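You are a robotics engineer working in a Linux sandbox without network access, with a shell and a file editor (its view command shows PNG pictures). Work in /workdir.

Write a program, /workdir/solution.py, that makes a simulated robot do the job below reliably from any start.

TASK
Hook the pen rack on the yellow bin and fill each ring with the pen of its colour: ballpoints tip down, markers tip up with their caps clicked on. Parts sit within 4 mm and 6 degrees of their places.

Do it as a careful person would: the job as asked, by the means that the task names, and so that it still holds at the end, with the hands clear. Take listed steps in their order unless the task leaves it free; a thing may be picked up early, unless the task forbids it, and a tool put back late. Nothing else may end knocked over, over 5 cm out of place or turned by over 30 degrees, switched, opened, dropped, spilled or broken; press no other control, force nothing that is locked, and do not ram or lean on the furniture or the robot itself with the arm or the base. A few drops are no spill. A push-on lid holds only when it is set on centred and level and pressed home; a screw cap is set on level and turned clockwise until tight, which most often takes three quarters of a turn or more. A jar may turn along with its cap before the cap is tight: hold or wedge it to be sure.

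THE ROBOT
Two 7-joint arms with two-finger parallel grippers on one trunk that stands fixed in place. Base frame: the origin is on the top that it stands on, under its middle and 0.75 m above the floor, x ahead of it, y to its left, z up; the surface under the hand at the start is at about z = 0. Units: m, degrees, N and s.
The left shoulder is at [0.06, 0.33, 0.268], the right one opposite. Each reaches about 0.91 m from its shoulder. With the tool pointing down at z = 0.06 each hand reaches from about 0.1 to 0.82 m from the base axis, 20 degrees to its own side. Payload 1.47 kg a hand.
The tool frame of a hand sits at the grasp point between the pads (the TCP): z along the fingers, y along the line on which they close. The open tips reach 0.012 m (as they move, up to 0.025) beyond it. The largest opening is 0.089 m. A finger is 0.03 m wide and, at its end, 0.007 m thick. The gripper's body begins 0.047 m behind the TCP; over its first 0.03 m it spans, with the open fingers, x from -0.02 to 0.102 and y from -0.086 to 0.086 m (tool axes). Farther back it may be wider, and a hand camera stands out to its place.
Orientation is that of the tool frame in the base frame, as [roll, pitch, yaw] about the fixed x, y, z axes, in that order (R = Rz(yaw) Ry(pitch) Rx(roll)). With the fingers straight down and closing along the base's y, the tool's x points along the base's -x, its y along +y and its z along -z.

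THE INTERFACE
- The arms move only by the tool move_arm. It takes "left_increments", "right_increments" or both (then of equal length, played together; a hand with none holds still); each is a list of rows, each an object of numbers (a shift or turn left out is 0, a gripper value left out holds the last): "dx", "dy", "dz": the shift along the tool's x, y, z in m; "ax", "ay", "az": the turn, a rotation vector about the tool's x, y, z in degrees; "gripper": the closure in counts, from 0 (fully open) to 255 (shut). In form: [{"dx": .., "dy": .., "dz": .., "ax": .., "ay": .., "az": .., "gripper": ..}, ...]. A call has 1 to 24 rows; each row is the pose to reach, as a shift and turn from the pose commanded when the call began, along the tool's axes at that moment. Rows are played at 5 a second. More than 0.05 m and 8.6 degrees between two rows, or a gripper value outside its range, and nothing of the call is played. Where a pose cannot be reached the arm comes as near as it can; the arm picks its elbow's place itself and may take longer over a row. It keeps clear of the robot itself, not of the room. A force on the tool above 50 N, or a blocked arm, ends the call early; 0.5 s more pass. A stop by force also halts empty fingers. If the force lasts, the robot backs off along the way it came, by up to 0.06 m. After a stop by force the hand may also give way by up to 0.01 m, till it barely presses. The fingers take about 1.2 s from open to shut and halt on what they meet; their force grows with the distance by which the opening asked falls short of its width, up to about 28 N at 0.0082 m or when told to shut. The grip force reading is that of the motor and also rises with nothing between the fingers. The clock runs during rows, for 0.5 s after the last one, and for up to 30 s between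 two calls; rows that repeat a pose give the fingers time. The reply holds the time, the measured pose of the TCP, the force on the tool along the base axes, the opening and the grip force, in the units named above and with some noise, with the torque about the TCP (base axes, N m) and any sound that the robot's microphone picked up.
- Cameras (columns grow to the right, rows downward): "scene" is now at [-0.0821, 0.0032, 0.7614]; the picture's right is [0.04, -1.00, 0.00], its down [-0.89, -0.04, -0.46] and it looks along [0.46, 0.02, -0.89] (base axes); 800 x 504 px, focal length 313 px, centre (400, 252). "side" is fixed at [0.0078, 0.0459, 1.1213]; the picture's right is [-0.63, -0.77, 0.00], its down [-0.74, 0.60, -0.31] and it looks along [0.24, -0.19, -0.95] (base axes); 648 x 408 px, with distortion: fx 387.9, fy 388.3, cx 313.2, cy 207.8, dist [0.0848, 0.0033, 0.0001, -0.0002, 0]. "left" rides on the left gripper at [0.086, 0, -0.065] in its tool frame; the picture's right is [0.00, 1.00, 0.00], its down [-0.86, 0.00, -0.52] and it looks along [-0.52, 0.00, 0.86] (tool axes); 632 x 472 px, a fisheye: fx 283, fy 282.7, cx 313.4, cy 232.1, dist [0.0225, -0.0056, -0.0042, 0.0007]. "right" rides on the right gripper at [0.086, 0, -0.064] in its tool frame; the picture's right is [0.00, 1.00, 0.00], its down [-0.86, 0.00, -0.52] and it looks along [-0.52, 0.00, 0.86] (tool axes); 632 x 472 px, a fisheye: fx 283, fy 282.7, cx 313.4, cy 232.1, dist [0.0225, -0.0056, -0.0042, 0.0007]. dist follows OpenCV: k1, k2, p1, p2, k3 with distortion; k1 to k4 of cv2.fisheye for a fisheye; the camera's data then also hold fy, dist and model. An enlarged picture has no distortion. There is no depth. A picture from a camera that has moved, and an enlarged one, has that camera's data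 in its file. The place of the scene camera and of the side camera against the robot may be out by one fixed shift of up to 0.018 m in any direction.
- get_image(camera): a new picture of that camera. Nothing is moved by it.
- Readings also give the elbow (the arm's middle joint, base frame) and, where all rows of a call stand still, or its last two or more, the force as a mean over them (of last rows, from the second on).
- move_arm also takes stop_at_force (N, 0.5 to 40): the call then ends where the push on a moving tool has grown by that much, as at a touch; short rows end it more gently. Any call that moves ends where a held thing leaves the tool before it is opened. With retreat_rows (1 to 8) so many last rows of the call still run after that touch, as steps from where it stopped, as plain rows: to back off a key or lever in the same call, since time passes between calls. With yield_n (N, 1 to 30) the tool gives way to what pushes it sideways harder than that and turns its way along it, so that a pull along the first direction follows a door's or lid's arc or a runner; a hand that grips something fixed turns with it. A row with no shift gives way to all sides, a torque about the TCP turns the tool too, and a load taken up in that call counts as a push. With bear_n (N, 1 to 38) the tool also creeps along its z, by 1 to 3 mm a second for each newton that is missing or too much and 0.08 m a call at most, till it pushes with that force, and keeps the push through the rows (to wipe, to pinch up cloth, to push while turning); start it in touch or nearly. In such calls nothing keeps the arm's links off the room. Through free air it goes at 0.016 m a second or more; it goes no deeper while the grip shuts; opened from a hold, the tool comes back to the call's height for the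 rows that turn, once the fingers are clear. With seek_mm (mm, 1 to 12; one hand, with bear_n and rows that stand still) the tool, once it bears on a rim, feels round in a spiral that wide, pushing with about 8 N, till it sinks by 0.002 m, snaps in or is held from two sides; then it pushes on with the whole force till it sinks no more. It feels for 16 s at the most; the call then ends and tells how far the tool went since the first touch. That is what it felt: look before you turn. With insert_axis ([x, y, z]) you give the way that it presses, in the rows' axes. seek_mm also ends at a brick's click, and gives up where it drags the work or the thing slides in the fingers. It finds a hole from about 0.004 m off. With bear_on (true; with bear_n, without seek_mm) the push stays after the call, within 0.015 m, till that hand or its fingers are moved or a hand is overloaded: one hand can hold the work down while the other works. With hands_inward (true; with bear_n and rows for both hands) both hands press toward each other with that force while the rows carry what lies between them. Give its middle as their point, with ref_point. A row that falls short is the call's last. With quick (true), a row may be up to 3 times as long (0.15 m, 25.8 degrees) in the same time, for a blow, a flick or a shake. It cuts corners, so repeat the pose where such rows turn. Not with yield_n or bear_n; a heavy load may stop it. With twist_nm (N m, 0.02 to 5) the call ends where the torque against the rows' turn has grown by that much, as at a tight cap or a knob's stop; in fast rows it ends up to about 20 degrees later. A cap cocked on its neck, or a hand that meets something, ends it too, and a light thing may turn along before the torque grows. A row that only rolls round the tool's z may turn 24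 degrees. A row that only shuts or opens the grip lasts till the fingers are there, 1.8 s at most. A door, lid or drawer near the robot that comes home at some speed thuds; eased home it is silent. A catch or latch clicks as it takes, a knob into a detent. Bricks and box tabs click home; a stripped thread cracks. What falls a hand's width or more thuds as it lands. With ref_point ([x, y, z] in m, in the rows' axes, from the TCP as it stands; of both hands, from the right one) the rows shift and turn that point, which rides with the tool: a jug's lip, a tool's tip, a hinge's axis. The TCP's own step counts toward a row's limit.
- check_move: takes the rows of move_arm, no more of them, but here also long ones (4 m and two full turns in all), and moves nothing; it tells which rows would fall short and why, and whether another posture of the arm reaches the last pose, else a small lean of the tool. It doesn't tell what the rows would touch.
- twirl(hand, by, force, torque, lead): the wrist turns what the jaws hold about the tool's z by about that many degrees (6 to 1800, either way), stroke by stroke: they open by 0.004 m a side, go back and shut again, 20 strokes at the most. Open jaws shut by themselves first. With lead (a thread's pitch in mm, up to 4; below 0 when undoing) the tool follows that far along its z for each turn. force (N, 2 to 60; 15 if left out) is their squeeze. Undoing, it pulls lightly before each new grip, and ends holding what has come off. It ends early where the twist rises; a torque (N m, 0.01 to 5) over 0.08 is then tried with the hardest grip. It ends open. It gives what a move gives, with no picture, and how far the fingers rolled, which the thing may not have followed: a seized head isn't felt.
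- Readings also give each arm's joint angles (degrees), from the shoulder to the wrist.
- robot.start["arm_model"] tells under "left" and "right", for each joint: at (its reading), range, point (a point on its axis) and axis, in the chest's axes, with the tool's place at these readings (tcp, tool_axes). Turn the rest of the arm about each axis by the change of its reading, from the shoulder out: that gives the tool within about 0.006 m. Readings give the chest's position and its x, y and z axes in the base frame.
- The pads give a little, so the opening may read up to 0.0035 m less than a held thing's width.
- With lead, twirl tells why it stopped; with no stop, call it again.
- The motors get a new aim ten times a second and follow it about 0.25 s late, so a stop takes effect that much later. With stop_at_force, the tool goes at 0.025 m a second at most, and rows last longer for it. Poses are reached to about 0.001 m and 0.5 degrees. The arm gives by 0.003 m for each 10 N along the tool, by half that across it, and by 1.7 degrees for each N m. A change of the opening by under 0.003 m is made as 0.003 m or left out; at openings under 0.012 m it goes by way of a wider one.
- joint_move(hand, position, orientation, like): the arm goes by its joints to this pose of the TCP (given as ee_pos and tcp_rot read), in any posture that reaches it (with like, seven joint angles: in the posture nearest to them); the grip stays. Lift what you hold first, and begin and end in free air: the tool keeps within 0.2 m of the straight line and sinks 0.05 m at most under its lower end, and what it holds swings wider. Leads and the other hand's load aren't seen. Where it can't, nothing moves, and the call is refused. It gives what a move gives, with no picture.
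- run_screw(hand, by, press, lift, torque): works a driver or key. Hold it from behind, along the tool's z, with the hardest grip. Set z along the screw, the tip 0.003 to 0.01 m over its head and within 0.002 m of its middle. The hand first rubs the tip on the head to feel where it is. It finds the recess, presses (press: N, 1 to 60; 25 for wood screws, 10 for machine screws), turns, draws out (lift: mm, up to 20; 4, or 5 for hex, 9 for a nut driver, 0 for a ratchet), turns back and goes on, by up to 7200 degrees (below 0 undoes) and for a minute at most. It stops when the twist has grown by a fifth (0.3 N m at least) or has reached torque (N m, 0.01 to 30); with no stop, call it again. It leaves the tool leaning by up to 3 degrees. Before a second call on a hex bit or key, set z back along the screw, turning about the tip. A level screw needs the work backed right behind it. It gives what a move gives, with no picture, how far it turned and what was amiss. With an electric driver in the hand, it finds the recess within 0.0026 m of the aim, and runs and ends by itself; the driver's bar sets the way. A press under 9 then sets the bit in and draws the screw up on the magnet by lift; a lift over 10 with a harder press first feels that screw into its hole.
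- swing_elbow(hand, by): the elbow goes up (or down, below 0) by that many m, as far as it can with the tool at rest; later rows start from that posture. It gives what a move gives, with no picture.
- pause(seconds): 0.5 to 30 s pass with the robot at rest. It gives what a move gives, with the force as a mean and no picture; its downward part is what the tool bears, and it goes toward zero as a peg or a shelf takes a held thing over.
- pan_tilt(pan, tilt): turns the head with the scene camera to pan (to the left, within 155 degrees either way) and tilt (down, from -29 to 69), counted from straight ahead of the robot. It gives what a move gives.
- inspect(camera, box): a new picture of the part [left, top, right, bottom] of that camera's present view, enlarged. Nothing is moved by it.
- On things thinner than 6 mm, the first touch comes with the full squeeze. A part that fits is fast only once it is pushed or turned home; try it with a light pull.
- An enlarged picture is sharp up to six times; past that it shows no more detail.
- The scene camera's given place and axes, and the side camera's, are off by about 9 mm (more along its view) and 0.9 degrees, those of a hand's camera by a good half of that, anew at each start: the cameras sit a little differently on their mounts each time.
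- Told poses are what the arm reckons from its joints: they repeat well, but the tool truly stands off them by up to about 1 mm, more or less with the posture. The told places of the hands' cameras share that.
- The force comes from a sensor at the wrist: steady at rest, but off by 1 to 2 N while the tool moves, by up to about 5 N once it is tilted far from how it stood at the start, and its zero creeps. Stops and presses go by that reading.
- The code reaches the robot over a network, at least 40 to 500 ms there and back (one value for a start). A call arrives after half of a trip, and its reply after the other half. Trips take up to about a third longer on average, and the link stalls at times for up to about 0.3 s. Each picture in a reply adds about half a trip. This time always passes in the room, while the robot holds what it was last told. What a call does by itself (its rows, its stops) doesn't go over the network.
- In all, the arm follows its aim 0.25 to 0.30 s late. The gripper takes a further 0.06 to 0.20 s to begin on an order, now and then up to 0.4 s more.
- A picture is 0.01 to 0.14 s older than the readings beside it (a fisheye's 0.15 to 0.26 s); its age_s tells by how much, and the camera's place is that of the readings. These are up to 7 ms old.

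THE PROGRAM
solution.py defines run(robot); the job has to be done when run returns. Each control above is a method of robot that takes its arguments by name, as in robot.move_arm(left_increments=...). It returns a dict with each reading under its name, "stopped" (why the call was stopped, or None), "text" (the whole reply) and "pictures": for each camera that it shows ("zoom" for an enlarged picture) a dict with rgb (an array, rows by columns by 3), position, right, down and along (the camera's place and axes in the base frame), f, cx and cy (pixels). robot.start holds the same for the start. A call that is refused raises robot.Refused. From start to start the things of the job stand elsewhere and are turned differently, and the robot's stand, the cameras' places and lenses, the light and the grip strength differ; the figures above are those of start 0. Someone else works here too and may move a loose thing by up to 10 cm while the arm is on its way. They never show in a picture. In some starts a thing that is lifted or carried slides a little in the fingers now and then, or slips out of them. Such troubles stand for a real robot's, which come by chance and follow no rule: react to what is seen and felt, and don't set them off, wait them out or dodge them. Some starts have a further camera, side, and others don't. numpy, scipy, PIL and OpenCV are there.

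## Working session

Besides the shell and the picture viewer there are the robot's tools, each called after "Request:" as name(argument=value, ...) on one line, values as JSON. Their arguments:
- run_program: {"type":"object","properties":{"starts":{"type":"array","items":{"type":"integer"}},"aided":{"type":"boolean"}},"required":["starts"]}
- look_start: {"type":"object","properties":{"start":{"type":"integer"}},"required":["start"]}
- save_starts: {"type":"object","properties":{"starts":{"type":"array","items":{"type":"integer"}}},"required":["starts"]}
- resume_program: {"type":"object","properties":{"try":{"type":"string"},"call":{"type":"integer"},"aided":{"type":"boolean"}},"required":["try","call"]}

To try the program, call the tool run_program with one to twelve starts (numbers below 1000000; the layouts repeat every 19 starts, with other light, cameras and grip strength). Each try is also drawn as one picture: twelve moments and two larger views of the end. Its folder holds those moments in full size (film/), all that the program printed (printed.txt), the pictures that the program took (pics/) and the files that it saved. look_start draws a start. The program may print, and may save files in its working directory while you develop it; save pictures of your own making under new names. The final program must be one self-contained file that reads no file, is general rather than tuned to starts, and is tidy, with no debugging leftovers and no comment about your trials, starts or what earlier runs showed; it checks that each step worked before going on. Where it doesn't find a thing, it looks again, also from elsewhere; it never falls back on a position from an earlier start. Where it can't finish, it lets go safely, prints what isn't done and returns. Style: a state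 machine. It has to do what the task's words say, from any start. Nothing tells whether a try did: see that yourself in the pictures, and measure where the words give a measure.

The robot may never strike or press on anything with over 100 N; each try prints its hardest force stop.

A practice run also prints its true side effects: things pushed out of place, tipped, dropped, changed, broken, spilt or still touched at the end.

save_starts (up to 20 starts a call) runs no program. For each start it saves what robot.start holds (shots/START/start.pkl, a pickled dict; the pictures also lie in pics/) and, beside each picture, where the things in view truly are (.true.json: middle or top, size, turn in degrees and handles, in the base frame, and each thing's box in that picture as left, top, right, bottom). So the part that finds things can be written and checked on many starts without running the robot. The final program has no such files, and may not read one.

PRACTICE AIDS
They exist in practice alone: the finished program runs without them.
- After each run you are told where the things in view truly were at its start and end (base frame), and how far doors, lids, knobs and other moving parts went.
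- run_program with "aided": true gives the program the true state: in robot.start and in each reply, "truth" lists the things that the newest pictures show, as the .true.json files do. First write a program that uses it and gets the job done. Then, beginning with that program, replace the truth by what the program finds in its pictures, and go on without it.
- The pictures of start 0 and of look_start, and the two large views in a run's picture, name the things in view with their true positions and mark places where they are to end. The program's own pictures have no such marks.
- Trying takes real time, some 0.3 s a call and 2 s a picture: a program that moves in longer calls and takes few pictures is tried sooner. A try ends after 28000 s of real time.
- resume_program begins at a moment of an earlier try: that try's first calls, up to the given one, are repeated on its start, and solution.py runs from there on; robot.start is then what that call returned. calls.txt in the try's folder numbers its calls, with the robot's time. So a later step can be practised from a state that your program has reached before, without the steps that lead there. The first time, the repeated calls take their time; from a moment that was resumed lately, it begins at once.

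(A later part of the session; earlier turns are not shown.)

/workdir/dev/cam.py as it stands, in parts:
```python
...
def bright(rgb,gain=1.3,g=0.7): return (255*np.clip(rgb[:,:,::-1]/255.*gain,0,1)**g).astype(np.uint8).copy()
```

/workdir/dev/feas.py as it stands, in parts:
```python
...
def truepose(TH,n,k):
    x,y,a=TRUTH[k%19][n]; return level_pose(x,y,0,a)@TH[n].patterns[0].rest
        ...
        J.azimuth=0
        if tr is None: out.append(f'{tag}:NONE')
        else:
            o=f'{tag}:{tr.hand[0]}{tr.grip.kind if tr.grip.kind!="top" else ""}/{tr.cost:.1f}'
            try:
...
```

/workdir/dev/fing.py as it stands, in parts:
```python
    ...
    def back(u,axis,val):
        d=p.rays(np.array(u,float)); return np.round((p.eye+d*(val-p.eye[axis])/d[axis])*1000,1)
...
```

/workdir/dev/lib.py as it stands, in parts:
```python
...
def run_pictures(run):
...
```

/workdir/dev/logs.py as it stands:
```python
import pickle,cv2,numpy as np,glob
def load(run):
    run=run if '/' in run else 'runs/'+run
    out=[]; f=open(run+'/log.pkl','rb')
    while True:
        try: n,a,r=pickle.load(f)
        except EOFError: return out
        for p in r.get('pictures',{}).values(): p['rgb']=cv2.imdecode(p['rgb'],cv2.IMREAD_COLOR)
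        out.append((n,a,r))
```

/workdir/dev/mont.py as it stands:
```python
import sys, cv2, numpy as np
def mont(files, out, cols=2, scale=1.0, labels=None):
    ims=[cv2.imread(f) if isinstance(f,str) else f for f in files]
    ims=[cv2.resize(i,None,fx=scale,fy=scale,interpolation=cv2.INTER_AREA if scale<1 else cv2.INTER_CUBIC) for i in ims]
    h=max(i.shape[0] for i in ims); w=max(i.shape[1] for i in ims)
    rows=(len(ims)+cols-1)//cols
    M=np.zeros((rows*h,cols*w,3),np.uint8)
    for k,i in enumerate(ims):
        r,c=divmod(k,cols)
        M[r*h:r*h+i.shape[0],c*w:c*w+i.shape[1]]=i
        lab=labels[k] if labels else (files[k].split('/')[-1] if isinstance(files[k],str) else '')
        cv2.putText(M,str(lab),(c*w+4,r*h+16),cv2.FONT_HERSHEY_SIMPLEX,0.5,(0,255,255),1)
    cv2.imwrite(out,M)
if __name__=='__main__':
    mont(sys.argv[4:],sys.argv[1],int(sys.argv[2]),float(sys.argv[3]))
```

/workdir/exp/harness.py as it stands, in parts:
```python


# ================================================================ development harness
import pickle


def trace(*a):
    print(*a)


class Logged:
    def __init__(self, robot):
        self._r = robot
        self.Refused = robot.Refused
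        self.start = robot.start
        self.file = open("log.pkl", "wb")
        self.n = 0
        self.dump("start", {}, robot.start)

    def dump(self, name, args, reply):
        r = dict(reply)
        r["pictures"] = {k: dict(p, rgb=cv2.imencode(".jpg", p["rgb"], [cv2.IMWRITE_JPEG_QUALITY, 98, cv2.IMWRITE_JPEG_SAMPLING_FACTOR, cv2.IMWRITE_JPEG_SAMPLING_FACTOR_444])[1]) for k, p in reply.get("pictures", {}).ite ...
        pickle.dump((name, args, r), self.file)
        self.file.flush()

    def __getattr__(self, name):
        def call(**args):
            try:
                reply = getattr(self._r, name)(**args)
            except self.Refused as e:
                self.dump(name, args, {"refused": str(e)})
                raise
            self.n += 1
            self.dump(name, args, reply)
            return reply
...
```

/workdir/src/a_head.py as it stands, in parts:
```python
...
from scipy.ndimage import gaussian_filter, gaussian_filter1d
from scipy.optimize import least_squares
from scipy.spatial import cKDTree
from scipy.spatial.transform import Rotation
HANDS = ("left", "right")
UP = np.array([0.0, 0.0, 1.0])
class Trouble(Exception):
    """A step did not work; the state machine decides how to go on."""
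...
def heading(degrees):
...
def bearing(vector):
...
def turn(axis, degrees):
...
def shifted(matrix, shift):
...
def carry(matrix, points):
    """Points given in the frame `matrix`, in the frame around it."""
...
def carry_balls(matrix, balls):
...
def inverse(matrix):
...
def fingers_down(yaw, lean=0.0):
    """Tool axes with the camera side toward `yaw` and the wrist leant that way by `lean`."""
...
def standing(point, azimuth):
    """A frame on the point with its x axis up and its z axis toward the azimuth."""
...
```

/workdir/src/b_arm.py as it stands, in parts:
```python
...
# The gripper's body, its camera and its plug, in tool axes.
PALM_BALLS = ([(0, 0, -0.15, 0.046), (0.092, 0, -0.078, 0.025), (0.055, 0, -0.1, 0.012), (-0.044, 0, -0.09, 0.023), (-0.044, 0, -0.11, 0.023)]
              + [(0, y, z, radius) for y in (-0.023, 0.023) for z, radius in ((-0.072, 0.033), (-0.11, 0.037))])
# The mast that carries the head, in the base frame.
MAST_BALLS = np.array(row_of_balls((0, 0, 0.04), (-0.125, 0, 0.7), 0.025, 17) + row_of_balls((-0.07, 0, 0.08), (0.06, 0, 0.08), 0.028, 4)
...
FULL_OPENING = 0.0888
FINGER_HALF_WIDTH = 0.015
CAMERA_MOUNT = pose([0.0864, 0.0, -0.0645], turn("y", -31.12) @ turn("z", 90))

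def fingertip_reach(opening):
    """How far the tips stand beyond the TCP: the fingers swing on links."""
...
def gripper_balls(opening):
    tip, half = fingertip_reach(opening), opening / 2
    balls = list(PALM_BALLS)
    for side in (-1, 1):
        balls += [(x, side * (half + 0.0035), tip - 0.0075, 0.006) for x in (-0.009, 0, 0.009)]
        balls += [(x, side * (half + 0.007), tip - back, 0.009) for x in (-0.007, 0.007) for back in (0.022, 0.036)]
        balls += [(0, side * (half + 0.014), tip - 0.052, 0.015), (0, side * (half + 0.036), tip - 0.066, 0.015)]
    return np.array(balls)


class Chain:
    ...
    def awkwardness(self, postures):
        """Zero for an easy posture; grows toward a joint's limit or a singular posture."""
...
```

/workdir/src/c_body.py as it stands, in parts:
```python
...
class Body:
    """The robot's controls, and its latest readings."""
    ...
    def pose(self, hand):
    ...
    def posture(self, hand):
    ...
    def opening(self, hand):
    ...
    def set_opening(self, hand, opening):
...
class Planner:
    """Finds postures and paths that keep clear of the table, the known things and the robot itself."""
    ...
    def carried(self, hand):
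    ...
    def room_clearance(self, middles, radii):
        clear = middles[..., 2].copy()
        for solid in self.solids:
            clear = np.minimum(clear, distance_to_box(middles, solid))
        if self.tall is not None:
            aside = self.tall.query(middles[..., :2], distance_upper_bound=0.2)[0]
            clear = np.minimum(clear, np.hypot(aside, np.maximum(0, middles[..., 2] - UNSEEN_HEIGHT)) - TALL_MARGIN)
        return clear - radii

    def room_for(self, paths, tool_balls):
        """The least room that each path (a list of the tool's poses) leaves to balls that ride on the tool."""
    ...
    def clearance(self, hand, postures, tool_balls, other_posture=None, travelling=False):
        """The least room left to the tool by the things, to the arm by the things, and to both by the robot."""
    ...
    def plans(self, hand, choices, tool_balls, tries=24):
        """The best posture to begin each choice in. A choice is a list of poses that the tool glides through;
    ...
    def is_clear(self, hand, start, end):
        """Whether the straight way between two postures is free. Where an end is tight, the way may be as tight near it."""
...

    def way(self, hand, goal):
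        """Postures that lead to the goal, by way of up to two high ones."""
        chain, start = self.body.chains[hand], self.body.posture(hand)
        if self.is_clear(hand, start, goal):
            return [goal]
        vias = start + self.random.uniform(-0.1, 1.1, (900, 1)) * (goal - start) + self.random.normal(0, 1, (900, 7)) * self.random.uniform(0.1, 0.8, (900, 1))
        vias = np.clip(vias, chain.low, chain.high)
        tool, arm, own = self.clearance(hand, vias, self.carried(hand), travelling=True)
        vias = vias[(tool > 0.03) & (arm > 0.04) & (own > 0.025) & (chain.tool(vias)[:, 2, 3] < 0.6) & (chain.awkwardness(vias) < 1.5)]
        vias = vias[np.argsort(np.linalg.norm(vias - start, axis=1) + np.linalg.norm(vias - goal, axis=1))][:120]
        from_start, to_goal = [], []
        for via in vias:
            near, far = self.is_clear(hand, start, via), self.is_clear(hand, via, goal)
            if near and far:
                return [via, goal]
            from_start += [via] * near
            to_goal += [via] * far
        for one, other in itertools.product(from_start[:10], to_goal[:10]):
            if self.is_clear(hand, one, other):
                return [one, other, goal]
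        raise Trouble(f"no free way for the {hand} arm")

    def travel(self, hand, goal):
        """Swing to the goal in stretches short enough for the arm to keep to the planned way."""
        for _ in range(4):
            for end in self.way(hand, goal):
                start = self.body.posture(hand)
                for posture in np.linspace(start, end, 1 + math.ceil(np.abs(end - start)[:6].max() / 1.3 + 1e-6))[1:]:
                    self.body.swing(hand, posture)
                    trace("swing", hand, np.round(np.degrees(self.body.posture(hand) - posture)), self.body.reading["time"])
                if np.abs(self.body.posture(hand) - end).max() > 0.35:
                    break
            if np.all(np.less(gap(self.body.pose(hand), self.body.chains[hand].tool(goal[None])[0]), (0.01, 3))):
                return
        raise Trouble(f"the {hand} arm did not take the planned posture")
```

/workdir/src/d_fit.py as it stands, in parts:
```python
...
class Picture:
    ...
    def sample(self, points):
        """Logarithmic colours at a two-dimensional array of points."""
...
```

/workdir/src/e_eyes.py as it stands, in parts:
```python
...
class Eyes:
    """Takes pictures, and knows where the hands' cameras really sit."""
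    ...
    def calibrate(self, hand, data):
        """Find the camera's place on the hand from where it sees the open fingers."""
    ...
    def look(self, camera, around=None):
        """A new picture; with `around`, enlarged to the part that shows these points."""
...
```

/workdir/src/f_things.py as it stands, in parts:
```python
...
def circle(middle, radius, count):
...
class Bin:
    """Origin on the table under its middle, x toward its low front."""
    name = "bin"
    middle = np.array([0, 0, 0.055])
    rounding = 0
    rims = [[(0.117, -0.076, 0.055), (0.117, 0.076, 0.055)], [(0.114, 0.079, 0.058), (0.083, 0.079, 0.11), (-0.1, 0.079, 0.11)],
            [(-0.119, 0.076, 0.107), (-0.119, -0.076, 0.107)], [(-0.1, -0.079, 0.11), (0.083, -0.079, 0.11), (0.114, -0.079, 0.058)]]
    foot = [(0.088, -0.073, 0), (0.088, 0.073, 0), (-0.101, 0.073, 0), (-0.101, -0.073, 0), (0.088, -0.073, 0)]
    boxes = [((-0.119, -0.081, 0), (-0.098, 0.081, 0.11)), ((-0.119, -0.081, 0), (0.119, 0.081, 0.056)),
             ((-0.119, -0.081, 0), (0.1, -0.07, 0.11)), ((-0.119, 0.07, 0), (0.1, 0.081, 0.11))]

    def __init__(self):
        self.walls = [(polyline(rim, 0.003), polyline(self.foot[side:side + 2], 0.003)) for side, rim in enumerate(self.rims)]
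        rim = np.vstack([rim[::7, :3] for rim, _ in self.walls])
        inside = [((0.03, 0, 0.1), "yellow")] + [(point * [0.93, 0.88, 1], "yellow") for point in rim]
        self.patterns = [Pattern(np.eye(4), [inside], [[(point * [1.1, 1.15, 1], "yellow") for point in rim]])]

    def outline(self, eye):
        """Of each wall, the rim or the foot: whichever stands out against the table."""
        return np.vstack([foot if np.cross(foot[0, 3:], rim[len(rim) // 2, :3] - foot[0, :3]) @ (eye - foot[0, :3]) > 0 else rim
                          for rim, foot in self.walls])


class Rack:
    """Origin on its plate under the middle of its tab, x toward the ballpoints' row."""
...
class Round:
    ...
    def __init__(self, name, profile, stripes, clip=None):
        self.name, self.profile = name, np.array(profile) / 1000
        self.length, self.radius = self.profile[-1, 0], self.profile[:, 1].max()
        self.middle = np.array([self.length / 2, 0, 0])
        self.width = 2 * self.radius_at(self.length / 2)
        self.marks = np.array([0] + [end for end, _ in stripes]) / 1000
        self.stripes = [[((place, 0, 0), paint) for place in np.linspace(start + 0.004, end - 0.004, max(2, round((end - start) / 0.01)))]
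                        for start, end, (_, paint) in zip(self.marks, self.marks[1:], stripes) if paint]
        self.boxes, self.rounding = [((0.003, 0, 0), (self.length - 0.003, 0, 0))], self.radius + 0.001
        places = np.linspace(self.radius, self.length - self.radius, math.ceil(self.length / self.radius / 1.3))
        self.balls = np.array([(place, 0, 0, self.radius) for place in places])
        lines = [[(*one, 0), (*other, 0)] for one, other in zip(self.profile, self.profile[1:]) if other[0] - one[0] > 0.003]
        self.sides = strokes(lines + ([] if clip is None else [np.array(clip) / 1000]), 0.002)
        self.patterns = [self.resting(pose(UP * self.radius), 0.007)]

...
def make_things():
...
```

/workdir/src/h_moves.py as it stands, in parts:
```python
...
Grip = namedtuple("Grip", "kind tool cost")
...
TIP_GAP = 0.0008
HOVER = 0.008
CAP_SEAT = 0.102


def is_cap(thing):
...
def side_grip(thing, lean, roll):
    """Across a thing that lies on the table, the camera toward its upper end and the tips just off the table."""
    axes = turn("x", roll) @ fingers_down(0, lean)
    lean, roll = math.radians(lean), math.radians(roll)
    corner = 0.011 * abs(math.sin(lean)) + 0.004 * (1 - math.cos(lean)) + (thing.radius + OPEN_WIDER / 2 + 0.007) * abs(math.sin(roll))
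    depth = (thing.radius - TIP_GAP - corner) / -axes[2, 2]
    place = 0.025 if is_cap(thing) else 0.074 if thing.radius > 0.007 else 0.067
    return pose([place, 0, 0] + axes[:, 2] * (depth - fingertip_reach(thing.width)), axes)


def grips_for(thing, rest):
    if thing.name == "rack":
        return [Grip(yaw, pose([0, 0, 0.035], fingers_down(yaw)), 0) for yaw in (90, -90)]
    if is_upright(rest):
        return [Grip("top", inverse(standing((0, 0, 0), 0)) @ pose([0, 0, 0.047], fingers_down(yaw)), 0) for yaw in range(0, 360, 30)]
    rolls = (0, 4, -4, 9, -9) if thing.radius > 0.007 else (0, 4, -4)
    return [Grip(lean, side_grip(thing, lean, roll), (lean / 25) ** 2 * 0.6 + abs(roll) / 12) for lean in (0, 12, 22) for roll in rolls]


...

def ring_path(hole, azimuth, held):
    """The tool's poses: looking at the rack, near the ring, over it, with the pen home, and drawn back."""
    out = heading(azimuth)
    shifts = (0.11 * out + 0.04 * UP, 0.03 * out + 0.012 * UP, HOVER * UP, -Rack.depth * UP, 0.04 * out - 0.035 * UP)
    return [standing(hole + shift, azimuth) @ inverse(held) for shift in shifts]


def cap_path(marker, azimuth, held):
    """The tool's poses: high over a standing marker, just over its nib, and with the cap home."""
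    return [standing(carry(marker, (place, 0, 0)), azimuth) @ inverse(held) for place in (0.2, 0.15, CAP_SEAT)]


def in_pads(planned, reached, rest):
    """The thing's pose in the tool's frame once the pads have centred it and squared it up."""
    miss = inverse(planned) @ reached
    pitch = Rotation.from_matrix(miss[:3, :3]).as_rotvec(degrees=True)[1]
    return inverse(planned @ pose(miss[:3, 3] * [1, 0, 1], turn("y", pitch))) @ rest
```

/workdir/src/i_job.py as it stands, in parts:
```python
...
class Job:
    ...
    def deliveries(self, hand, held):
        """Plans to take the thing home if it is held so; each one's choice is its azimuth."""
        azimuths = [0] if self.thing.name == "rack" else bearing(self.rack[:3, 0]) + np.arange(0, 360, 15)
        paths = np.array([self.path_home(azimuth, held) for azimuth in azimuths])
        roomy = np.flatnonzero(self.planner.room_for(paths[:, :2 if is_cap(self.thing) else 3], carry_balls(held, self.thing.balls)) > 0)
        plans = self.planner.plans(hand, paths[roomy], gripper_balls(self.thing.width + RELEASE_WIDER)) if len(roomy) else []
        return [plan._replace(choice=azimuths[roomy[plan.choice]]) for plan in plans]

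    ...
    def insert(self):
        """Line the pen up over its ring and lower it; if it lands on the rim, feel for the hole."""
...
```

```bash
cd /workdir; cat > /tmp/a.py <<'E'
import sys; sys.path.insert(0,'dev')
from feas import *
TH=make_things()
for k in range(19):
    B=truepose(TH,'bin',k); o=[]
    for n in('clear','black','white','orange','orange cap','purple cap'):
        T=inverse(B)@truepose(TH,n,k); m=carry(T,TH[n].middle); o.append(f"{n[:3]} ({m[0]*1000:4.0f},{m[1]*1000:4.0f},{bearing(T[:3,0]):4.0f})")
    sh={'l':np.array([0.06,0.33]),'r':np.array([0.06,-0.33])}
    for n in('teal','orange','purple','white'):
        m=carry(truepose(TH,n,k),TH[n].middle)[:2]; o.append(f"{n[:3]} {np.linalg.norm(m-sh['l']):.2f}/{np.linalg.norm(m-sh['r']):.2f}")
    print(k,*o)
E
python3 /tmp/a.py; ls runs/00[2-6]*/pics | head -60
```

```text
0 cle (  -2,-120,  -8) bla (-171,-141,  25) whi (  -6,-191,-171) ora ( 113,-181,  80) ora ( 157,  42,  89) pur ( 228,  69,  89) tea 0.14/0.53 ora 0.59/0.12 pur 0.68/0.16 whi 0.47/0.21
1 cle (  -9,-131,  -2) bla (-182,-126,  13) whi ( -71,-194,-174) ora ( 121,-205,  78) ora ( 215,  70,  89) pur ( 174, -71,  89) tea 0.14/0.61 ora 0.55/0.17 pur 0.63/0.14 whi 0.37/0.34
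2 cle (  37,-126,  -0) bla (-184,-129,   3) whi (  25,-178, 174) ora ( 152,-114,  96) ora ( 221, 107,  89) pur ( 216,  56,  89) tea 0.15/0.60 ora 0.61/0.23 pur 0.61/0.23 whi 0.47/0.26
3 cle (  25,-137,   1) bla (-192,-129,   5) whi ( -48,-193, 175) ora ( 144,-188,  81) ora ( 196,  29,  89) pur ( 159, -37,  89) tea 0.15/0.57 ora 0.58/0.17 pur 0.66/0.20 whi 0.39/0.32
4 cle (  45,-141,  -0) bla (-189,-135,  16) whi ( -16,-181, 180) ora ( 155,-114,  94) ora ( 183,  90,  89) pur ( 102, 105,  89) tea 0.15/0.64 ora 0.61/0.23 pur 0.65/0.20 whi 0.43/0.29
5 cle (   7,-129,  -8) bla (-186,-131,  15) whi ( -32,-170,-177) ora ( 112,-194,  79) ora ( 160, -23,  89) pur ( 220,  37,  89) tea 0.32/0.98 ora 0.18/0.54 pur 0.28/0.44 whi 0.15/0.69
6 cle (  22,-128, -14) bla (-187,-131,  20) whi ( -44,-194,-163) ora ( 114,-219,  88) ora ( 163,  22,  89) pur ( 191, 103,  89) tea 0.12/0.63 ora 0.54/0.16 pur 0.60/0.18 whi 0.40/0.31
7 cle (   8,-117,   6) bla (-189,-130,  15) whi ( -36,-186, 174) ora ( 132,-207,  89) ora ( 258, 122,  89) pur ( 168,   8,  89) tea 0.13/0.53 ora 0.56/0.16 pur 0.62/0.15 whi 0.41/0.31
8 cle ( -20,-113,   4) bla (-190,-137,  25) whi (   5,-189, 164) ora ( 136,-180,  84) ora ( 161, -73,  89) pur ( 194,  16,  89) tea 0.31/0.96 ora 0.21/0.52 pur 0.32/0.48 whi 0.13/0.65
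9 cle (  55,-120,   9) bla (-179,-138,   9) whi ( -38,-201, 164) ora ( 166,-178,  88) ora ( -60, 120,  89) pur ( 205,  25,  89) tea 0.12/0.68 ora 0.55/0.19 pur 0.62/0.20 whi 0.35/0.35
10 cle (  -3,-120,  11) bla (-187,-142,  18) whi (  50,-191, 167) ora ( 157,-116,  96) ora ( 190,  96,  89) pur ( 150,   3,  89) tea 0.14/0.52 ora 0.64/0.16 pur 0.69/0.15 whi 0.53/0.16
11 cle (  -4,-116,   4) bla (-178,-141,  24) whi ( -37,-188,-173) ora ( 146,-171,  95) ora ( 208,  65,  89) pur (  -8, 128,  89) tea 0.13/0.57 ora 0.59/0.18 pur 0.65/0.17 whi 0.40/0.31
12 cle ( -12,-134,   5) bla (-198,-139,  17) whi ( -50,-199, 170) ora ( 153,-118,  99) ora ( 215, -38,  89) pur (  -3, 123,  89) tea 0.20/0.49 ora 0.70/0.21 pur 0.75/0.19 whi 0.48/0.23
13 cle (  51,-121,  15) bla (-165,-135,   8) whi (   0,-198, 164) ora ( 162,-135,  94) ora ( 185,   2,  89) pur ( 213,  76,  89) tea 0.17/0.59 ora 0.61/0.21 pur 0.65/0.18 whi 0.44/0.27
14 cle (  32,-132,   2) bla (-173,-142,  19) whi (   3,-203,-153) ora ( 160,-125,  84) ora ( 180, 124,  89) pur (  65, 127,  89) tea 0.14/0.56 ora 0.61/0.22 pur 0.66/0.18 whi 0.44/0.26
15 cle ( -32,-124,  -0) bla (-198,-145,  19) whi (  23,-188,-159) ora ( 127,-169,  93) ora ( 149,  -2,  89) pur ( -50, 117,  89) tea 0.21/0.48 ora 0.66/0.15 pur 0.75/0.22 whi 0.56/0.18
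16 cle (  38,-135, -10) bla (-195,-131,  18) whi (  -1,-203, 178) ora ( 138,-174,  79) ora ( 203,  72,  89) pur ( 144, -54,  89) tea 0.18/0.50 ora 0.67/0.15 pur 0.74/0.15 whi 0.53/0.18
17 cle (   6,-132,  -3) bla (-181,-136,  14) whi ( -11,-195,-175) ora ( 140,-188, 100) ora ( 206,  59,  44) pur ( 163,  73,  44) tea 0.57/0.11 ora 0.96/0.49 pur 1.03/0.57 whi 0.82/0.35
18 cle (   4,-123,   7) bla (-182,-125,  13) whi (   1,-184, 168) ora ( 119,-206,  96) ora ( 152, -10,  89) pur ( 204,  39,  89) tea 0.15/0.53 ora 0.55/0.17 pur 0.65/0.18 whi 0.44/0.28
runs/002_start1/pics:
000_left.json
000_left.png
000_right.json
000_right.png
000_scene.json
000_scene.png
000_side.json
000_side.png

runs/003_start18/pics:
000_left.json
000_left.png
000_right.json
000_right.png
000_scene.json
000_scene.png
000_side.json
000_side.png
001_zoom.json
001_zoom.png
002_zoom.json
002_zoom.png
003_zoom.json
003_zoom.png
004_zoom.json
004_zoom.png
005_zoom.json
005_zoom.png
006_zoom.json
006_zoom.png
007_zoom.json
007_zoom.png
008_left.json
008_left.png

runs/004_start1/pics:
000_left.json
000_left.png
000_right.json
000_right.png
000_scene.json
000_scene.png
000_side.json
000_side.png
004_left.json
004_left.png
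005_zoom.json
005_zoom.png
008_left.json
008_left.png
009_zoom.json
009_zoom.png
011_left.json
011_left.png
012_zoom.json
012_zoom.png
015_left.json
015_left.png
016_zoom.json
```

```bash
cd /workdir; cat > exp/e6.py <<'E'
def run(robot):
    robot=Logged(robot); b=Body(robot); P=Planner(b); E=Eyes(b); s=robot.start
    for h in HANDS: print('cal',E.calibrate(h,s['pictures'][h]))
    T=pose([0.33,-0.15,0.33],fingers_down(-90))
    pl=P.plans('right',[[T]],gripper_balls(0.088)); P.travel('right',pl[0].posture); P.parked['right']=b.posture('right')
    C=pose([0.33,0.13,0.36],np.column_stack([[-1,0,0],[0,0,-1],[0,-1,0]]))
    opts=[C@pose([0,0,0],turn('x',a)@turn('z',r))@inverse(CAMERA_MOUNT) for a in(0,) for r in(0,)]
    pl=P.plans('left',[[o] for o in opts],gripper_balls(0.088)); print(pl)
    P.travel('left',pl[0].posture)
    for yaw in(-90,0):
        if yaw==0: b.go('right',pose(T[:3,3],fingers_down(-180)))
        for w in((0.026,0.018,0.0095) if yaw else (0.018,)):
            b.set_opening('right',w); print(b.opening('right'))
            E.look('left',around=carry(b.pose('right'),[(x,y,z) for x in(-0.07,0.07) for y in(-0.08,0.08) for z in(-0.16,0.03)]))
        E.look('left',around=carry(b.pose('right'),[(x,y,z) for x in(-0.01,0.01) for y in(-0.025,0.025) for z in(-0.01,0.03)]))
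E
cat src/[a-h]*.py exp/harness.py exp/e6.py > solution.py
```

```text
(no output)
```

Request:
run_program(starts=[1], aided=true)

```text
start 1: the program crashed; ended at 6 s after 1 calls; force stops 0; side effects: none; picture: runs/015_start1/film.png
truly, at the start (base frame, m): pen rack middle [0.487, 0.139, 0.038], turned 98.0 degrees; permanent marker middle [0.251, 0.098, 0.009], turned 14.0 degrees; chart marker middle [0.178, -0.211, 0.008], turned 169.0 degrees; chart marker middle [0.189, -0.29, 0.008], turned 167.0 degrees; chart marker middle [0.191, 0.273, 0.009], turned -83.0 degrees; ballpoint pen middle [0.27, 0.278, 0.005], turned 161.0 degrees; ballpoint pen middle [0.186, -0.023, 0.005], turned -173.0 degrees; ballpoint pen middle [0.486, 0.3, 0.005], turned -76.0 degrees; ballpoint pen middle [0.25, -0.075, 0.005], turned -1.0 degrees; marker cap middle [0.455, -0.3, 0.021], turned -125.0 degrees; marker cap middle [0.313, -0.261, 0.021], turned -43.0 degrees; parts bin middle [0.381, -0.086, 0.055], turned -89.0 degrees; marker cap middle [0.264, 0.045, 0.01], turned 14.0 degrees; clear pen button middle [0.249, -0.145, 0.005], slid to -0.0 (shut 0.0, open 0.005); jack carrier middle [0.33, -0.38, 0.023], turned -90.0 degrees; marker cap middle [0.198, 0.219, 0.009], turned -83.0 degrees
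truly, at the end (base frame, m): pen rack middle [0.487, 0.139, 0.038], turned 98.0 degrees; permanent marker middle [0.251, 0.098, 0.009], turned 14.0 degrees; chart marker middle [0.178, -0.211, 0.008], turned 169.0 degrees; chart marker middle [0.189, -0.29, 0.008], turned 167.0 degrees; chart marker middle [0.191, 0.273, 0.009], turned -83.0 degrees; ballpoint pen middle [0.27, 0.278, 0.005], turned 161.0 degrees; ballpoint pen middle [0.186, -0.023, 0.005], turned -173.0 degrees; ballpoint pen middle [0.486, 0.3, 0.005], turned -76.0 degrees; ballpoint pen middle [0.25, -0.075, 0.005], turned -1.0 degrees; marker cap middle [0.455, -0.3, 0.021], turned -125.0 degrees; marker cap middle [0.313, -0.261, 0.021], turned -43.0 degrees; parts bin middle [0.381, -0.086, 0.055], turned -89.0 degrees; marker cap middle [0.264, 0.045, 0.01], turned 14.0 degrees; clear pen button middle [0.249, -0.145, 0.005], slid to -0.0 (shut 0.0, open 0.005); marker cap middle [0.198, 0.219, 0.009], turned -83.0 degrees; white pen button middle [0.177, 0.047, 0.005], slid to -0.0 (shut 0.0, open 0.005)
truly, parts that move: clear pen button slides from 0 (shut) to 5 (open) mm: -0 at the start, -0 to -0 on the way, -0 at the end; white pen button slides from 0 (shut) to 5 (open) mm: -0 at the start, -0 to -0 on the way, -0 at the end
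cal True
cal True
swing right [-4.  0.  3. -0.  1.  0. -1.] 6.1
[]
Traceback (most recent call last):
  File "solution.py", line 1030, in run
    P.travel('left',pl[0].posture)
                    ~~^^^
IndexError: list index out of range
```

```bash
cd /workdir; cat > exp/e6.py <<'E'
def run(robot):
    robot=Logged(robot); b=Body(robot); P=Planner(b); E=Eyes(b); s=robot.start
    for h in HANDS: print('cal',E.calibrate(h,s['pictures'][h]))
    T=pose([0.33,-0.25,0.36],fingers_down(-90))
    pl=P.plans('right',[[T]],gripper_balls(0.088)); P.travel('right',pl[0].posture); P.parked['right']=b.posture('right')
    C=pose([0.33,0.03,0.42],np.column_stack([[-1,0,0],[0,0,-1],[0,-1,0]]))
    opts=[C@pose([0,0,0],turn('z',r)@turn('x',a))@inverse(CAMERA_MOUNT) for a in(0,-10,-20) for r in(0,90,180,270)]
    pl=P.plans('left',[[o] for o in opts],gripper_balls(0.088)); print([(round(p.cost,1),p.choice) for p in pl])
    P.travel('left',pl[0].posture)
    for yaw in(-90,0):
        if yaw==0: b.go('right',pose(T[:3,3],fingers_down(-180)))
        for w in((0.026,0.018,0.0095) if yaw else (0.018,)):
            b.set_opening('right',w); print(b.opening('right'))
            E.look('left',around=carry(b.pose('right'),[(x,y,z) for x in(-0.07,0.07) for y in(-0.08,0.08) for z in(-0.16,0.03)]))
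        E.look('left',around=carry(b.pose('right'),[(x,y,z) for x in(-0.01,0.01) for y in(-0.025,0.025) for z in(-0.01,0.03)]))
E
cat src/[a-h]*.py exp/harness.py exp/e6.py > solution.py
```

```text
(no output)
```

Request:
run_program(starts=[1], aided=true)

```text
start 1: the program ran to its end; ended at 26 s after 20 calls; force stops 0; side effects: none; picture: runs/016_start1/film.png
truly, at the start (base frame, m): pen rack middle [0.487, 0.139, 0.038], turned 98.0 degrees; permanent marker middle [0.251, 0.098, 0.009], turned 14.0 degrees; chart marker middle [0.178, -0.211, 0.008], turned 169.0 degrees; chart marker middle [0.189, -0.29, 0.008], turned 167.0 degrees; chart marker middle [0.191, 0.273, 0.009], turned -83.0 degrees; ballpoint pen middle [0.27, 0.278, 0.005], turned 161.0 degrees; ballpoint pen middle [0.186, -0.023, 0.005], turned -173.0 degrees; ballpoint pen middle [0.486, 0.3, 0.005], turned -76.0 degrees; ballpoint pen middle [0.25, -0.075, 0.005], turned -1.0 degrees; marker cap middle [0.455, -0.3, 0.021], turned -125.0 degrees; marker cap middle [0.313, -0.261, 0.021], turned -43.0 degrees; parts bin middle [0.381, -0.086, 0.055], turned -89.0 degrees; marker cap middle [0.264, 0.045, 0.01], turned 14.0 degrees; clear pen button middle [0.249, -0.145, 0.005], slid to -0.0 (shut 0.0, open 0.005); jack carrier middle [0.33, -0.38, 0.023], turned -90.0 degrees; marker cap middle [0.198, 0.219, 0.009], turned -83.0 degrees
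truly, at the end (base frame, m): pen rack middle [0.487, 0.139, 0.038], turned 98.0 degrees; permanent marker middle [0.251, 0.098, 0.009], turned 14.0 degrees; chart marker middle [0.178, -0.211, 0.008], turned 169.0 degrees; chart marker middle [0.189, -0.29, 0.008], turned 167.0 degrees; chart marker middle [0.191, 0.273, 0.009], turned -83.0 degrees; ballpoint pen middle [0.27, 0.278, 0.005], turned 161.0 degrees; ballpoint pen middle [0.186, -0.023, 0.005], turned -173.0 degrees; ballpoint pen middle [0.486, 0.3, 0.005], turned -76.0 degrees; ballpoint pen middle [0.25, -0.075, 0.005], turned -1.0 degrees; marker cap middle [0.455, -0.3, 0.021], turned -125.0 degrees; marker cap middle [0.313, -0.261, 0.021], turned -43.0 degrees; jack carrier middle [0.33, -0.38, 0.023], turned -90.0 degrees; parts bin middle [0.381, -0.086, 0.055], turned -89.0 degrees; blank module middle [0.25, -0.38, 0.023], turned -90.0 degrees; mains module middle [0.41, -0.38, 0.023], turned -90.0 degrees; clear pen button middle [0.249, -0.145, 0.005], slid to -0.0 (shut 0.0, open 0.005)
truly, parts that move: clear pen button slides from 0 (shut) to 5 (open) mm: -0 at the start, -0 to -0 on the way, -0 at the end
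cal True
cal True
swing right [-1.  0.  1.  0.  0. -0. -1.] 5.9
[(np.float64(0.4), 6), (np.float64(0.4), 2), (np.float64(0.4), 10), (np.float64(0.5), 9), (np.float64(0.5), 5), (np.float64(0.5), 1), (np.float64(0.5), 7), (np.float64(0.8), 11), (np.float64(1.0), 3)]
swing left [-2.  0.  2.  0.  2.  0. -1.] 8.1
swing left [-3.  0.  3.  0.  0.  0.  0.] 10.3
0.0256
0.0176
0.0096
0.0176
```

```bash
cd /workdir; cat > /tmp/a.py <<'E'
import sys; sys.path.insert(0,'dev')
from lib import *
P=run_pictures('016_start1'); ims=[]
for i,p in enumerate(P):
    r=p.reading; T=pose(r['right_ee_pos'],turn('xyz',r['right_tcp_rot'])); w=r['right_gripper_width']
    if i==5: continue
    res=0.0003 if i!=3 else 0.0001; n=600
    a=(np.arange(n)-n/2)*res+(0.03 if i==4 else 0); z=(np.arange(n)-n)*res+0.035
    X=np.stack(np.broadcast_arrays(*((0.,a[None],z[:,None]) if i!=4 else (a[None],0.,z[:,None]))),-1)
    im=bright(np.exp(p.sample(carry(T,X)))-15,1.8,0.6)
    for b in gripper_balls(w):
        cv2.circle(im,(int((b[1 if i!=4 else 0]-a[0])/res),int((b[2]-z[0])/res)),int(b[3]/res),(255,0,255),1)
    for u in np.arange(-0.09,0.121,0.01):
        for v in np.arange(-0.14,0.031,0.01): cv2.circle(im,(int((u-a[0])/res),int((v-z[0])/res)),1+(abs(u)<1e-6 or abs(v)<1e-6),(0,255,0),-1)
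    ims.append(im)
mont([ims[i] for i in(1,3,4)],'dev/m.png',3,0.9,['']*5)
E
python3 /tmp/a.py
```

```text
(no output)
```

View /workdir/dev/m.png

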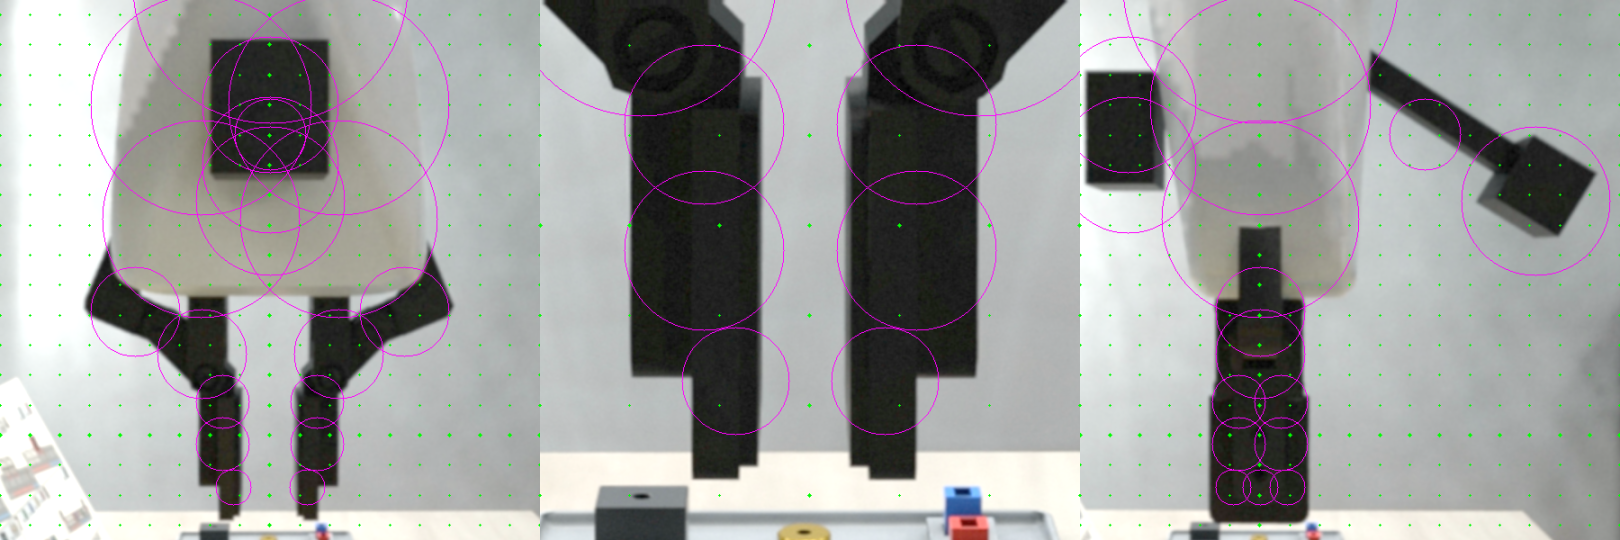

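```bash
cd /workdir; python3 - <<'E'
p='/workdir/src/b_arm.py'; s=open(p).read()
a=s.index('PALM_BALLS = '); b=s.index('# The mast')
s=s[:a]+'''PALM_BALLS = ([(0, 0, -0.16, 0.046), (0.093, 0, -0.082, 0.021), (0.07, 0, -0.101, 0.011), (0.05, 0, -0.114, 0.011), (0.003, 0, -0.068, 0.024)]
              + [(x, side * y, z, radius) for side in (-1, 1) for x, y, z, radius in
                 ((0.003, 0.028, -0.068, 0.024), (-0.008, 0.039, -0.058, 0.012), (0.014, 0.039, -0.058, 0.012), (0, 0.02, -0.095, 0.031),
                  (0, 0.011, -0.125, 0.037), (-0.043, 0.008, -0.095, 0.016), (-0.043, 0.008, -0.11, 0.016))])
'''+s[b:]
a=s.index('        balls += [(x, side * (half + 0.0035)'); b=s.index('    return np.array(balls)')
s=s[:a]+'''        balls += [(x, side * (half + 0.0035), tip - 0.004, 0.004) for x in (-0.011, 0, 0.011)]
        balls += [(x, side * (half + 0.007), tip - back, 0.008) for x in (-0.008, 0.008) for back in (0.017, 0.033)]
        balls += [(0, side * (half + 0.014), tip - 0.05, 0.014), (0, side * (half + 0.037), tip - 0.067, 0.013)]
'''+s[b:]
s=s.replace("FINGER_HALF_WIDTH = 0.015\n","")
open(p,'w').write(s)
p='/workdir/src/c_body.py'; s=open(p).read()
s=s.replace("        clear = middles[..., 2].copy()\n","        clear = np.where(middles[..., 2] < radii - 0.0005, 0, 1.0)\n")
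a=s.index('    def way(self'); b=s.index('    def travel(self')
s=s[:a]+'''    def way(self, hand, goal):
        """Postures that lead to the goal: the shortest free chain among random ones between here and there."""
        chain, start = self.body.chains[hand], self.body.posture(hand)
        if self.is_clear(hand, start, goal):
            return [goal]
        shares = self.random.uniform(-0.3, 1.3, (1500, 1)).clip(0, 1)
        vias = (start + shares * (goal - start) + self.random.normal(0, 1, (1500, 7)) * self.random.uniform(0.1, 0.8, (1500, 1))).clip(chain.low, chain.high)
        tool, arm, own = self.clearance(hand, vias, self.carried(hand), travelling=True)
        vias = vias[(tool > 0.03) & (arm > 0.04) & (own > 0.025) & (chain.tool(vias)[:, 2, 3] < 0.65) & (chain.awkwardness(vias) < 1.5)]
        stops = np.vstack([start, goal, vias[:250]])
        lengths = np.linalg.norm((stops[:, None] - stops) * [1, 1, 1, 1, 0.7, 0.7, 0.3], axis=2)
        lengths, free = lengths + 0.15 * lengths ** 2 + 0.6, set()
        for _ in range(500):
            toward = dijkstra(lengths, indices=1, return_predecessors=True)[1]
            route = [0]
            while toward[route[-1]] >= 0:
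                route.append(toward[route[-1]])
            if route[-1] != 1:
                break
            for leg in zip(route, route[1:]):
                if leg not in free and not self.is_clear(hand, *stops[list(leg)]):
                    lengths[leg] = lengths[leg[::-1]] = np.inf
                    break
                free.add(leg)
            else:
                return list(stops[route[1:]])
        raise Trouble(f"no free way for the {hand} arm")

'''+s[b:]
open(p,'w').write(s)
p='/workdir/src/a_head.py'; s=open(p).read()
s=s.replace("from scipy.optimize import least_squares\n","from scipy.sparse.csgraph import dijkstra\n")
open(p,'w').write(s)
p='/workdir/src/h_moves.py'; s=open(p).read()
s=s.replace("0.074 if thing.radius","0.081 if thing.radius")
s=s.replace('''        return [Grip("top", inverse(standing((0, 0, 0), 0)) @ pose([0, 0, 0.047], fingers_down(yaw)), 0) for yaw in range(0, 360, 30)]
''','''        pads = inverse(standing((0, 0, 0), 0)) @ pose([0, 0, 0.031])
        return [Grip(lean, pads @ pose((0, 0, 0), fingers_down(yaw, lean)) @ pose([0, 0, -0.016]), abs(lean) / 8)
                for lean in (0, 12, -12) for yaw in range(0, 360, 15)]
''')
a=s.index('def ring_path'); b=s.index('def cap_path')
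s=s[:a]+'''def ring_path(hole, azimuth, held):
    """The tool's poses: looking at the rack, on to above the ring, just over it, with the pen home, and drawn back."""
    stops = ((0.11, 0.04), (0.03, 0.038), (0, 0.036), (0, HOVER), (0, -Rack.depth), (0.04, -0.035))
    return [standing(hole + out * heading(azimuth) + up * UP, azimuth) @ inverse(held) for out, up in stops]


def rake_paths(thing, rest):
    """Ways to draw a lying pen sideways with the fingers' edges, where it is too near something to be gripped."""
    paths = []
    for side, askew, lean in itertools.product((90, -90), (0, 12, -12, 24, -24), (10, 15, 20)):
        away = bearing(rest[:3, 0]) + side
        axes, slant = fingers_down(away + askew, lean), math.radians(lean)
        behind = thing.radius + 0.018 + (RAKE_OPENING / 2 + 0.007) * abs(math.sin(math.radians(askew)))
        height = 0.011 * math.sin(slant) + 0.004 * (1 - math.cos(slant)) + TIP_GAP
        tips = carry(rest, thing.middle) * [1, 1, 0] - behind * heading(away) + height * UP
        start = pose(tips - axes[:, 2] * fingertip_reach(RAKE_OPENING), axes)
        end = shifted(start, RAKE_LENGTH * heading(away))
        paths.append([shifted(start, UP * 0.14), shifted(start, UP * 0.06), start, end, shifted(end, UP * 0.12)])
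    return paths


'''+s[b:]
s=s.replace("CAP_SEAT = 0.102","CAP_SEAT = 0.102\nRAKE_OPENING = 0.03\nRAKE_LENGTH = 0.04")
open(p,'w').write(s)
p='/workdir/src/i_job.py'; s=open(p).read()
s=s.replace('''        roomy = np.flatnonzero(self.planner.room_for(paths[:, :2 if is_cap(self.thing) else 3], carry_balls(held, self.thing.balls)) > 0)
''','''        roomy = np.flatnonzero(self.planner.room_for(paths[:, :len(paths[0]) * 2 // 3], carry_balls(held, self.thing.balls)) > 0)
''')
open(p,'w').write(s)
p='/workdir/src/f_things.py'; s=open(p).read()
s=s.replace("self.radius + 0.001\n","self.radius + 0.0005\n")
s=s.replace('''    boxes = [((-0.119, -0.081, 0), (-0.098, 0.081, 0.11)), ((-0.119, -0.081, 0), (0.119, 0.081, 0.056)),
             ((-0.119, -0.081, 0), (0.1, -0.07, 0.11)), ((-0.119, 0.07, 0), (0.1, 0.081, 0.11))]
''','''    boxes = [((-0.119, -0.08, 0.09), (-0.098, 0.08, 0.11)), ((-0.103, -0.076, 0), (-0.098, 0.076, 0.09)), ((0.088, -0.079, 0), (0.118, 0.079, 0.056)),
             ((-0.103, -0.075, 0), (0.105, -0.07, 0.09)), ((-0.103, 0.07, 0), (0.105, 0.075, 0.09)),
             ((-0.103, -0.081, 0.09), (0.092, -0.07, 0.11)), ((-0.103, 0.07, 0.09), (0.092, 0.081, 0.11))]
''')
open(p,'w').write(s)
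p='/workdir/dev/feas.py'; s=open(p).read()
s=s.replace("if tr is None: out.append(f'{tag}:NONE')","""if tr is None:
            pl=sorted([p for h in HANDS for p in J.planner.plans(h,rake_paths(J.thing,J.rest),gripper_balls(RAKE_OPENING))],key=lambda p:p.cost) if 'cap' not in n else []
            out.append(f'{tag}:NONE'+','.join(f'{p.hand[0]}{p.choice}/{p.cost:.1f}' for p in pl[:2]))""")
open(p,'w').write(s)
E
(python3 dev/feas.py 0 1 2 3 4 5 6 7 8 9 > /tmp/f1 2>&1 & python3 dev/feas.py 10 11 12 13 14 15 16 17 18 > /tmp/f2 2>&1; wait); cat /tmp/f1 /tmp/f2
```

```text
0 rac:l-90/1.2 bla:l0/1.6@120 tea:l22/3.5@-180 ora:r22/3.6@15 pur:r22/1.6@0 oraC:r0/0.7@-45 purC:r0/0.4@-30 red:l0/22.5@-75 whi:r22/4.2@15 blu:r22/1.6@0 cle:NONE 56 17
1 rac:l-90/1.2 bla:l12/1.3@165 tea:l12/2.6@165 ora:r22/2.9@15 pur:r22/4.1@0 oraC:r0/0.6@-60 purC:r0/1.0@45 red:r0/2.8@15 whi:r12/1.1@15 blu:l0/21.3RELAY cle:NONEl17/0.2,l20/0.3 50 14
2 rac:l90/1.3 bla:l12/0.9@150 tea:l12/2.9@-180 ora:l0/1.7@165 pur:l0/2.1@-180 oraC:r0/1.8@-45 purC:r0/0.4@-60 red:r0/2.2@15 whi:r22/1.4@0 blu:r0/2.1@0 cle:NONEl17/0.4,l16/0.5 43 14
3 rac:l90/1.2 bla:l12/0.8@165 tea:l22/2.2@-165 ora:r22/3.5@0 pur:r22/1.6@0 oraC:r0/0.9@0 purC:r0/0.8@-120 red:r0/1.1@15 whi:r12/0.9@15 blu:l0/21.3RELAY cle:r0/3.9[no free way for the right arm] 52 18
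4 rac:l-90/1.2 bla:l12/1.2@165 tea:l22/2.0@-180 ora:l0/2.4@150 pur:r22/2.5@0 oraC:r0/0.7@-60 purC:NONE red:r0/1.2@15 whi:r12/1.2@0 blu:l0/21.1RELAY cle:r12/2.9[no free way for the left arm] 43 17
<string>:1170: UserWarning: Gimbal lock detected. Setting third angle to zero since it is not possible to uniquely determine all angles.
5 rac:l90/1.2 bla:l0/2.2@-180 tea:l0/1.4@-150 ora:l12/1.9@-180 pur:l12/1.3@-180 oraC:l0/1.0@-60 purC:l0/0.4@-45 red:l12/1.1@15 whi:l0/3.7@0 blu:l12/0.7@-15 cle:NONEl25/6.0 46 16
6 rac:l-90/1.2 bla:l0/2.1@135 tea:l12/4.5@-150 ora:r12/22.0RELAY pur:r22/1.6@0 oraC:r0/0.6@-60 purC:r0/0.7@-60 red:r0/1.6@15 whi:r12/0.9@15 blu:l0/21.2RELAY cle:r22/6.7@0 53 12
7 rac:l90/1.2 bla:l12/1.6@150 tea:l0/5.7@165 ora:r22/4.6@15 pur:r22/2.3@0 oraC:r0/2.6@45 purC:r0/0.5@-60 red:r0/2.8@15 whi:r12/0.9@15 blu:l0/20.8RELAY cle:NONE 50 15
8 rac:l-90/1.1 bla:l0/4.6@-165 tea:l0/1.0@-150 ora:NONEr28/0.6,r27/0.6 pur:l12/1.2@-180 oraC:l0/1.2@-60 purC:l0/0.4@-45 red:l12/1.1@15 whi:l0/7.4@15 blu:l12/0.7@0 cle:NONE 38 12
9 rac:l90/1.2 bla:l12/1.0@150 tea:NONEl11/3.8,l1/4.2 ora:l22/2.5@150 pur:l12/2.0@-180 oraC:l0/1.7@-105 purC:l0/0.8@-75 red:r0/2.2@15 whi:r12/0.9@15 blu:l0/21.1RELAY cle:NONEl17/0.4,l16/0.5 36 14
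10 rac:l90/1.2 bla:l12/1.0@150 tea:l12/5.0@165 ora:r12/22.2RELAY pur:r22/1.3@0 oraC:r0/1.4@-45 purC:r0/1.0@165 red:l12/2.8[no free way for the left arm] whi:r22/3.9@15 blu:r22/1.1@15 cle:NONEl16/1.2,l17/1.5 51 21
11 rac:l-90/1.1 bla:l0/1.7@150 tea:l22/4.1@-180 ora:NONE pur:r22/3.2@0 oraC:r0/1.1@-90 purC:r0/1.2@-90 red:r0/2.0@15 whi:r12/0.8@15 blu:r12/1.8@0 cle:NONE 45 11
12 rac:l-90/1.2 bla:l0/0.9@150 tea:l22/2.7@-180 ora:r12/22.8RELAY pur:r22/2.1@0 oraC:r0/0.8@-60 purC:r0/0.9@-90 red:r0/1.2@15 whi:r22/1.6@0 blu:r12/1.1@0 cle:NONEl29/0.8,l28/1.0 41 12
13 rac:l-90/1.2 bla:l0/0.9@150 tea:l22/2.0@165 ora:l22/2.4@165 pur:r22/3.4@0 oraC:r0/0.6@-60 purC:r0/0.4@-60 red:l22/3.0@-120 whi:r12/2.0@15 blu:l0/21.3RELAY cle:NONEl22/0.6,l21/0.7 52 11
14 rac:l90/1.2 bla:l12/1.2@165 tea:l12/2.0@-180 ora:l12/1.7@150 pur:r22/2.3@0 oraC:r0/1.4@-45 purC:r0/0.8@-75 red:r12/1.8@15 whi:r0/1.9@15 blu:l0/21.1RELAY cle:NONEl16/0.3,l17/0.3 49 11
15 rac:l-90/1.2 bla:l0/0.8@150 tea:l22/1.6@-180 ora:r12/3.5@-180 pur:r0/3.9@-180 oraC:r0/1.2@-30 purC:r0/1.2@-90 red:r12/1.1@15 whi:r12/2.9@15 blu:r12/0.9@0 cle:NONEl16/0.9,l17/1.0 52 18
16 rac:r90/1.2 bla:l0/2.1@150 tea:l22/2.3@-180 ora:r22/5.0@15 pur:r22/3.9@0 oraC:r0/0.5@-45 purC:r0/1.0@90 red:r12/1.0@15 whi:r22/2.4@0 blu:r12/1.0@0 cle:r12/3.2@-15 56 13
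17 rac:r-90/1.3 bla:r12/1.1@-180 tea:NONE ora:r0/1.3@165 pur:r12/1.1@-180 oraC:r0/1.3@-105 purC:r0/0.7@-120 red:r12/1.5@-75 whi:r22/2.1@-30 blu:r22/1.7@-30 cle:NONEr17/0.7,r20/0.8 34 12
18 rac:l90/1.2 bla:l12/1.6@150 tea:l0/2.2@165 ora:r0/23.2RELAY pur:r22/1.7@0 oraC:r0/0.7@-30 purC:r0/0.4@-60 red:r0/2.6@15 whi:r12/1.0@15 blu:l0/21.2RELAY cle:NONEl17/0.3,l16/0.5 40 12
```

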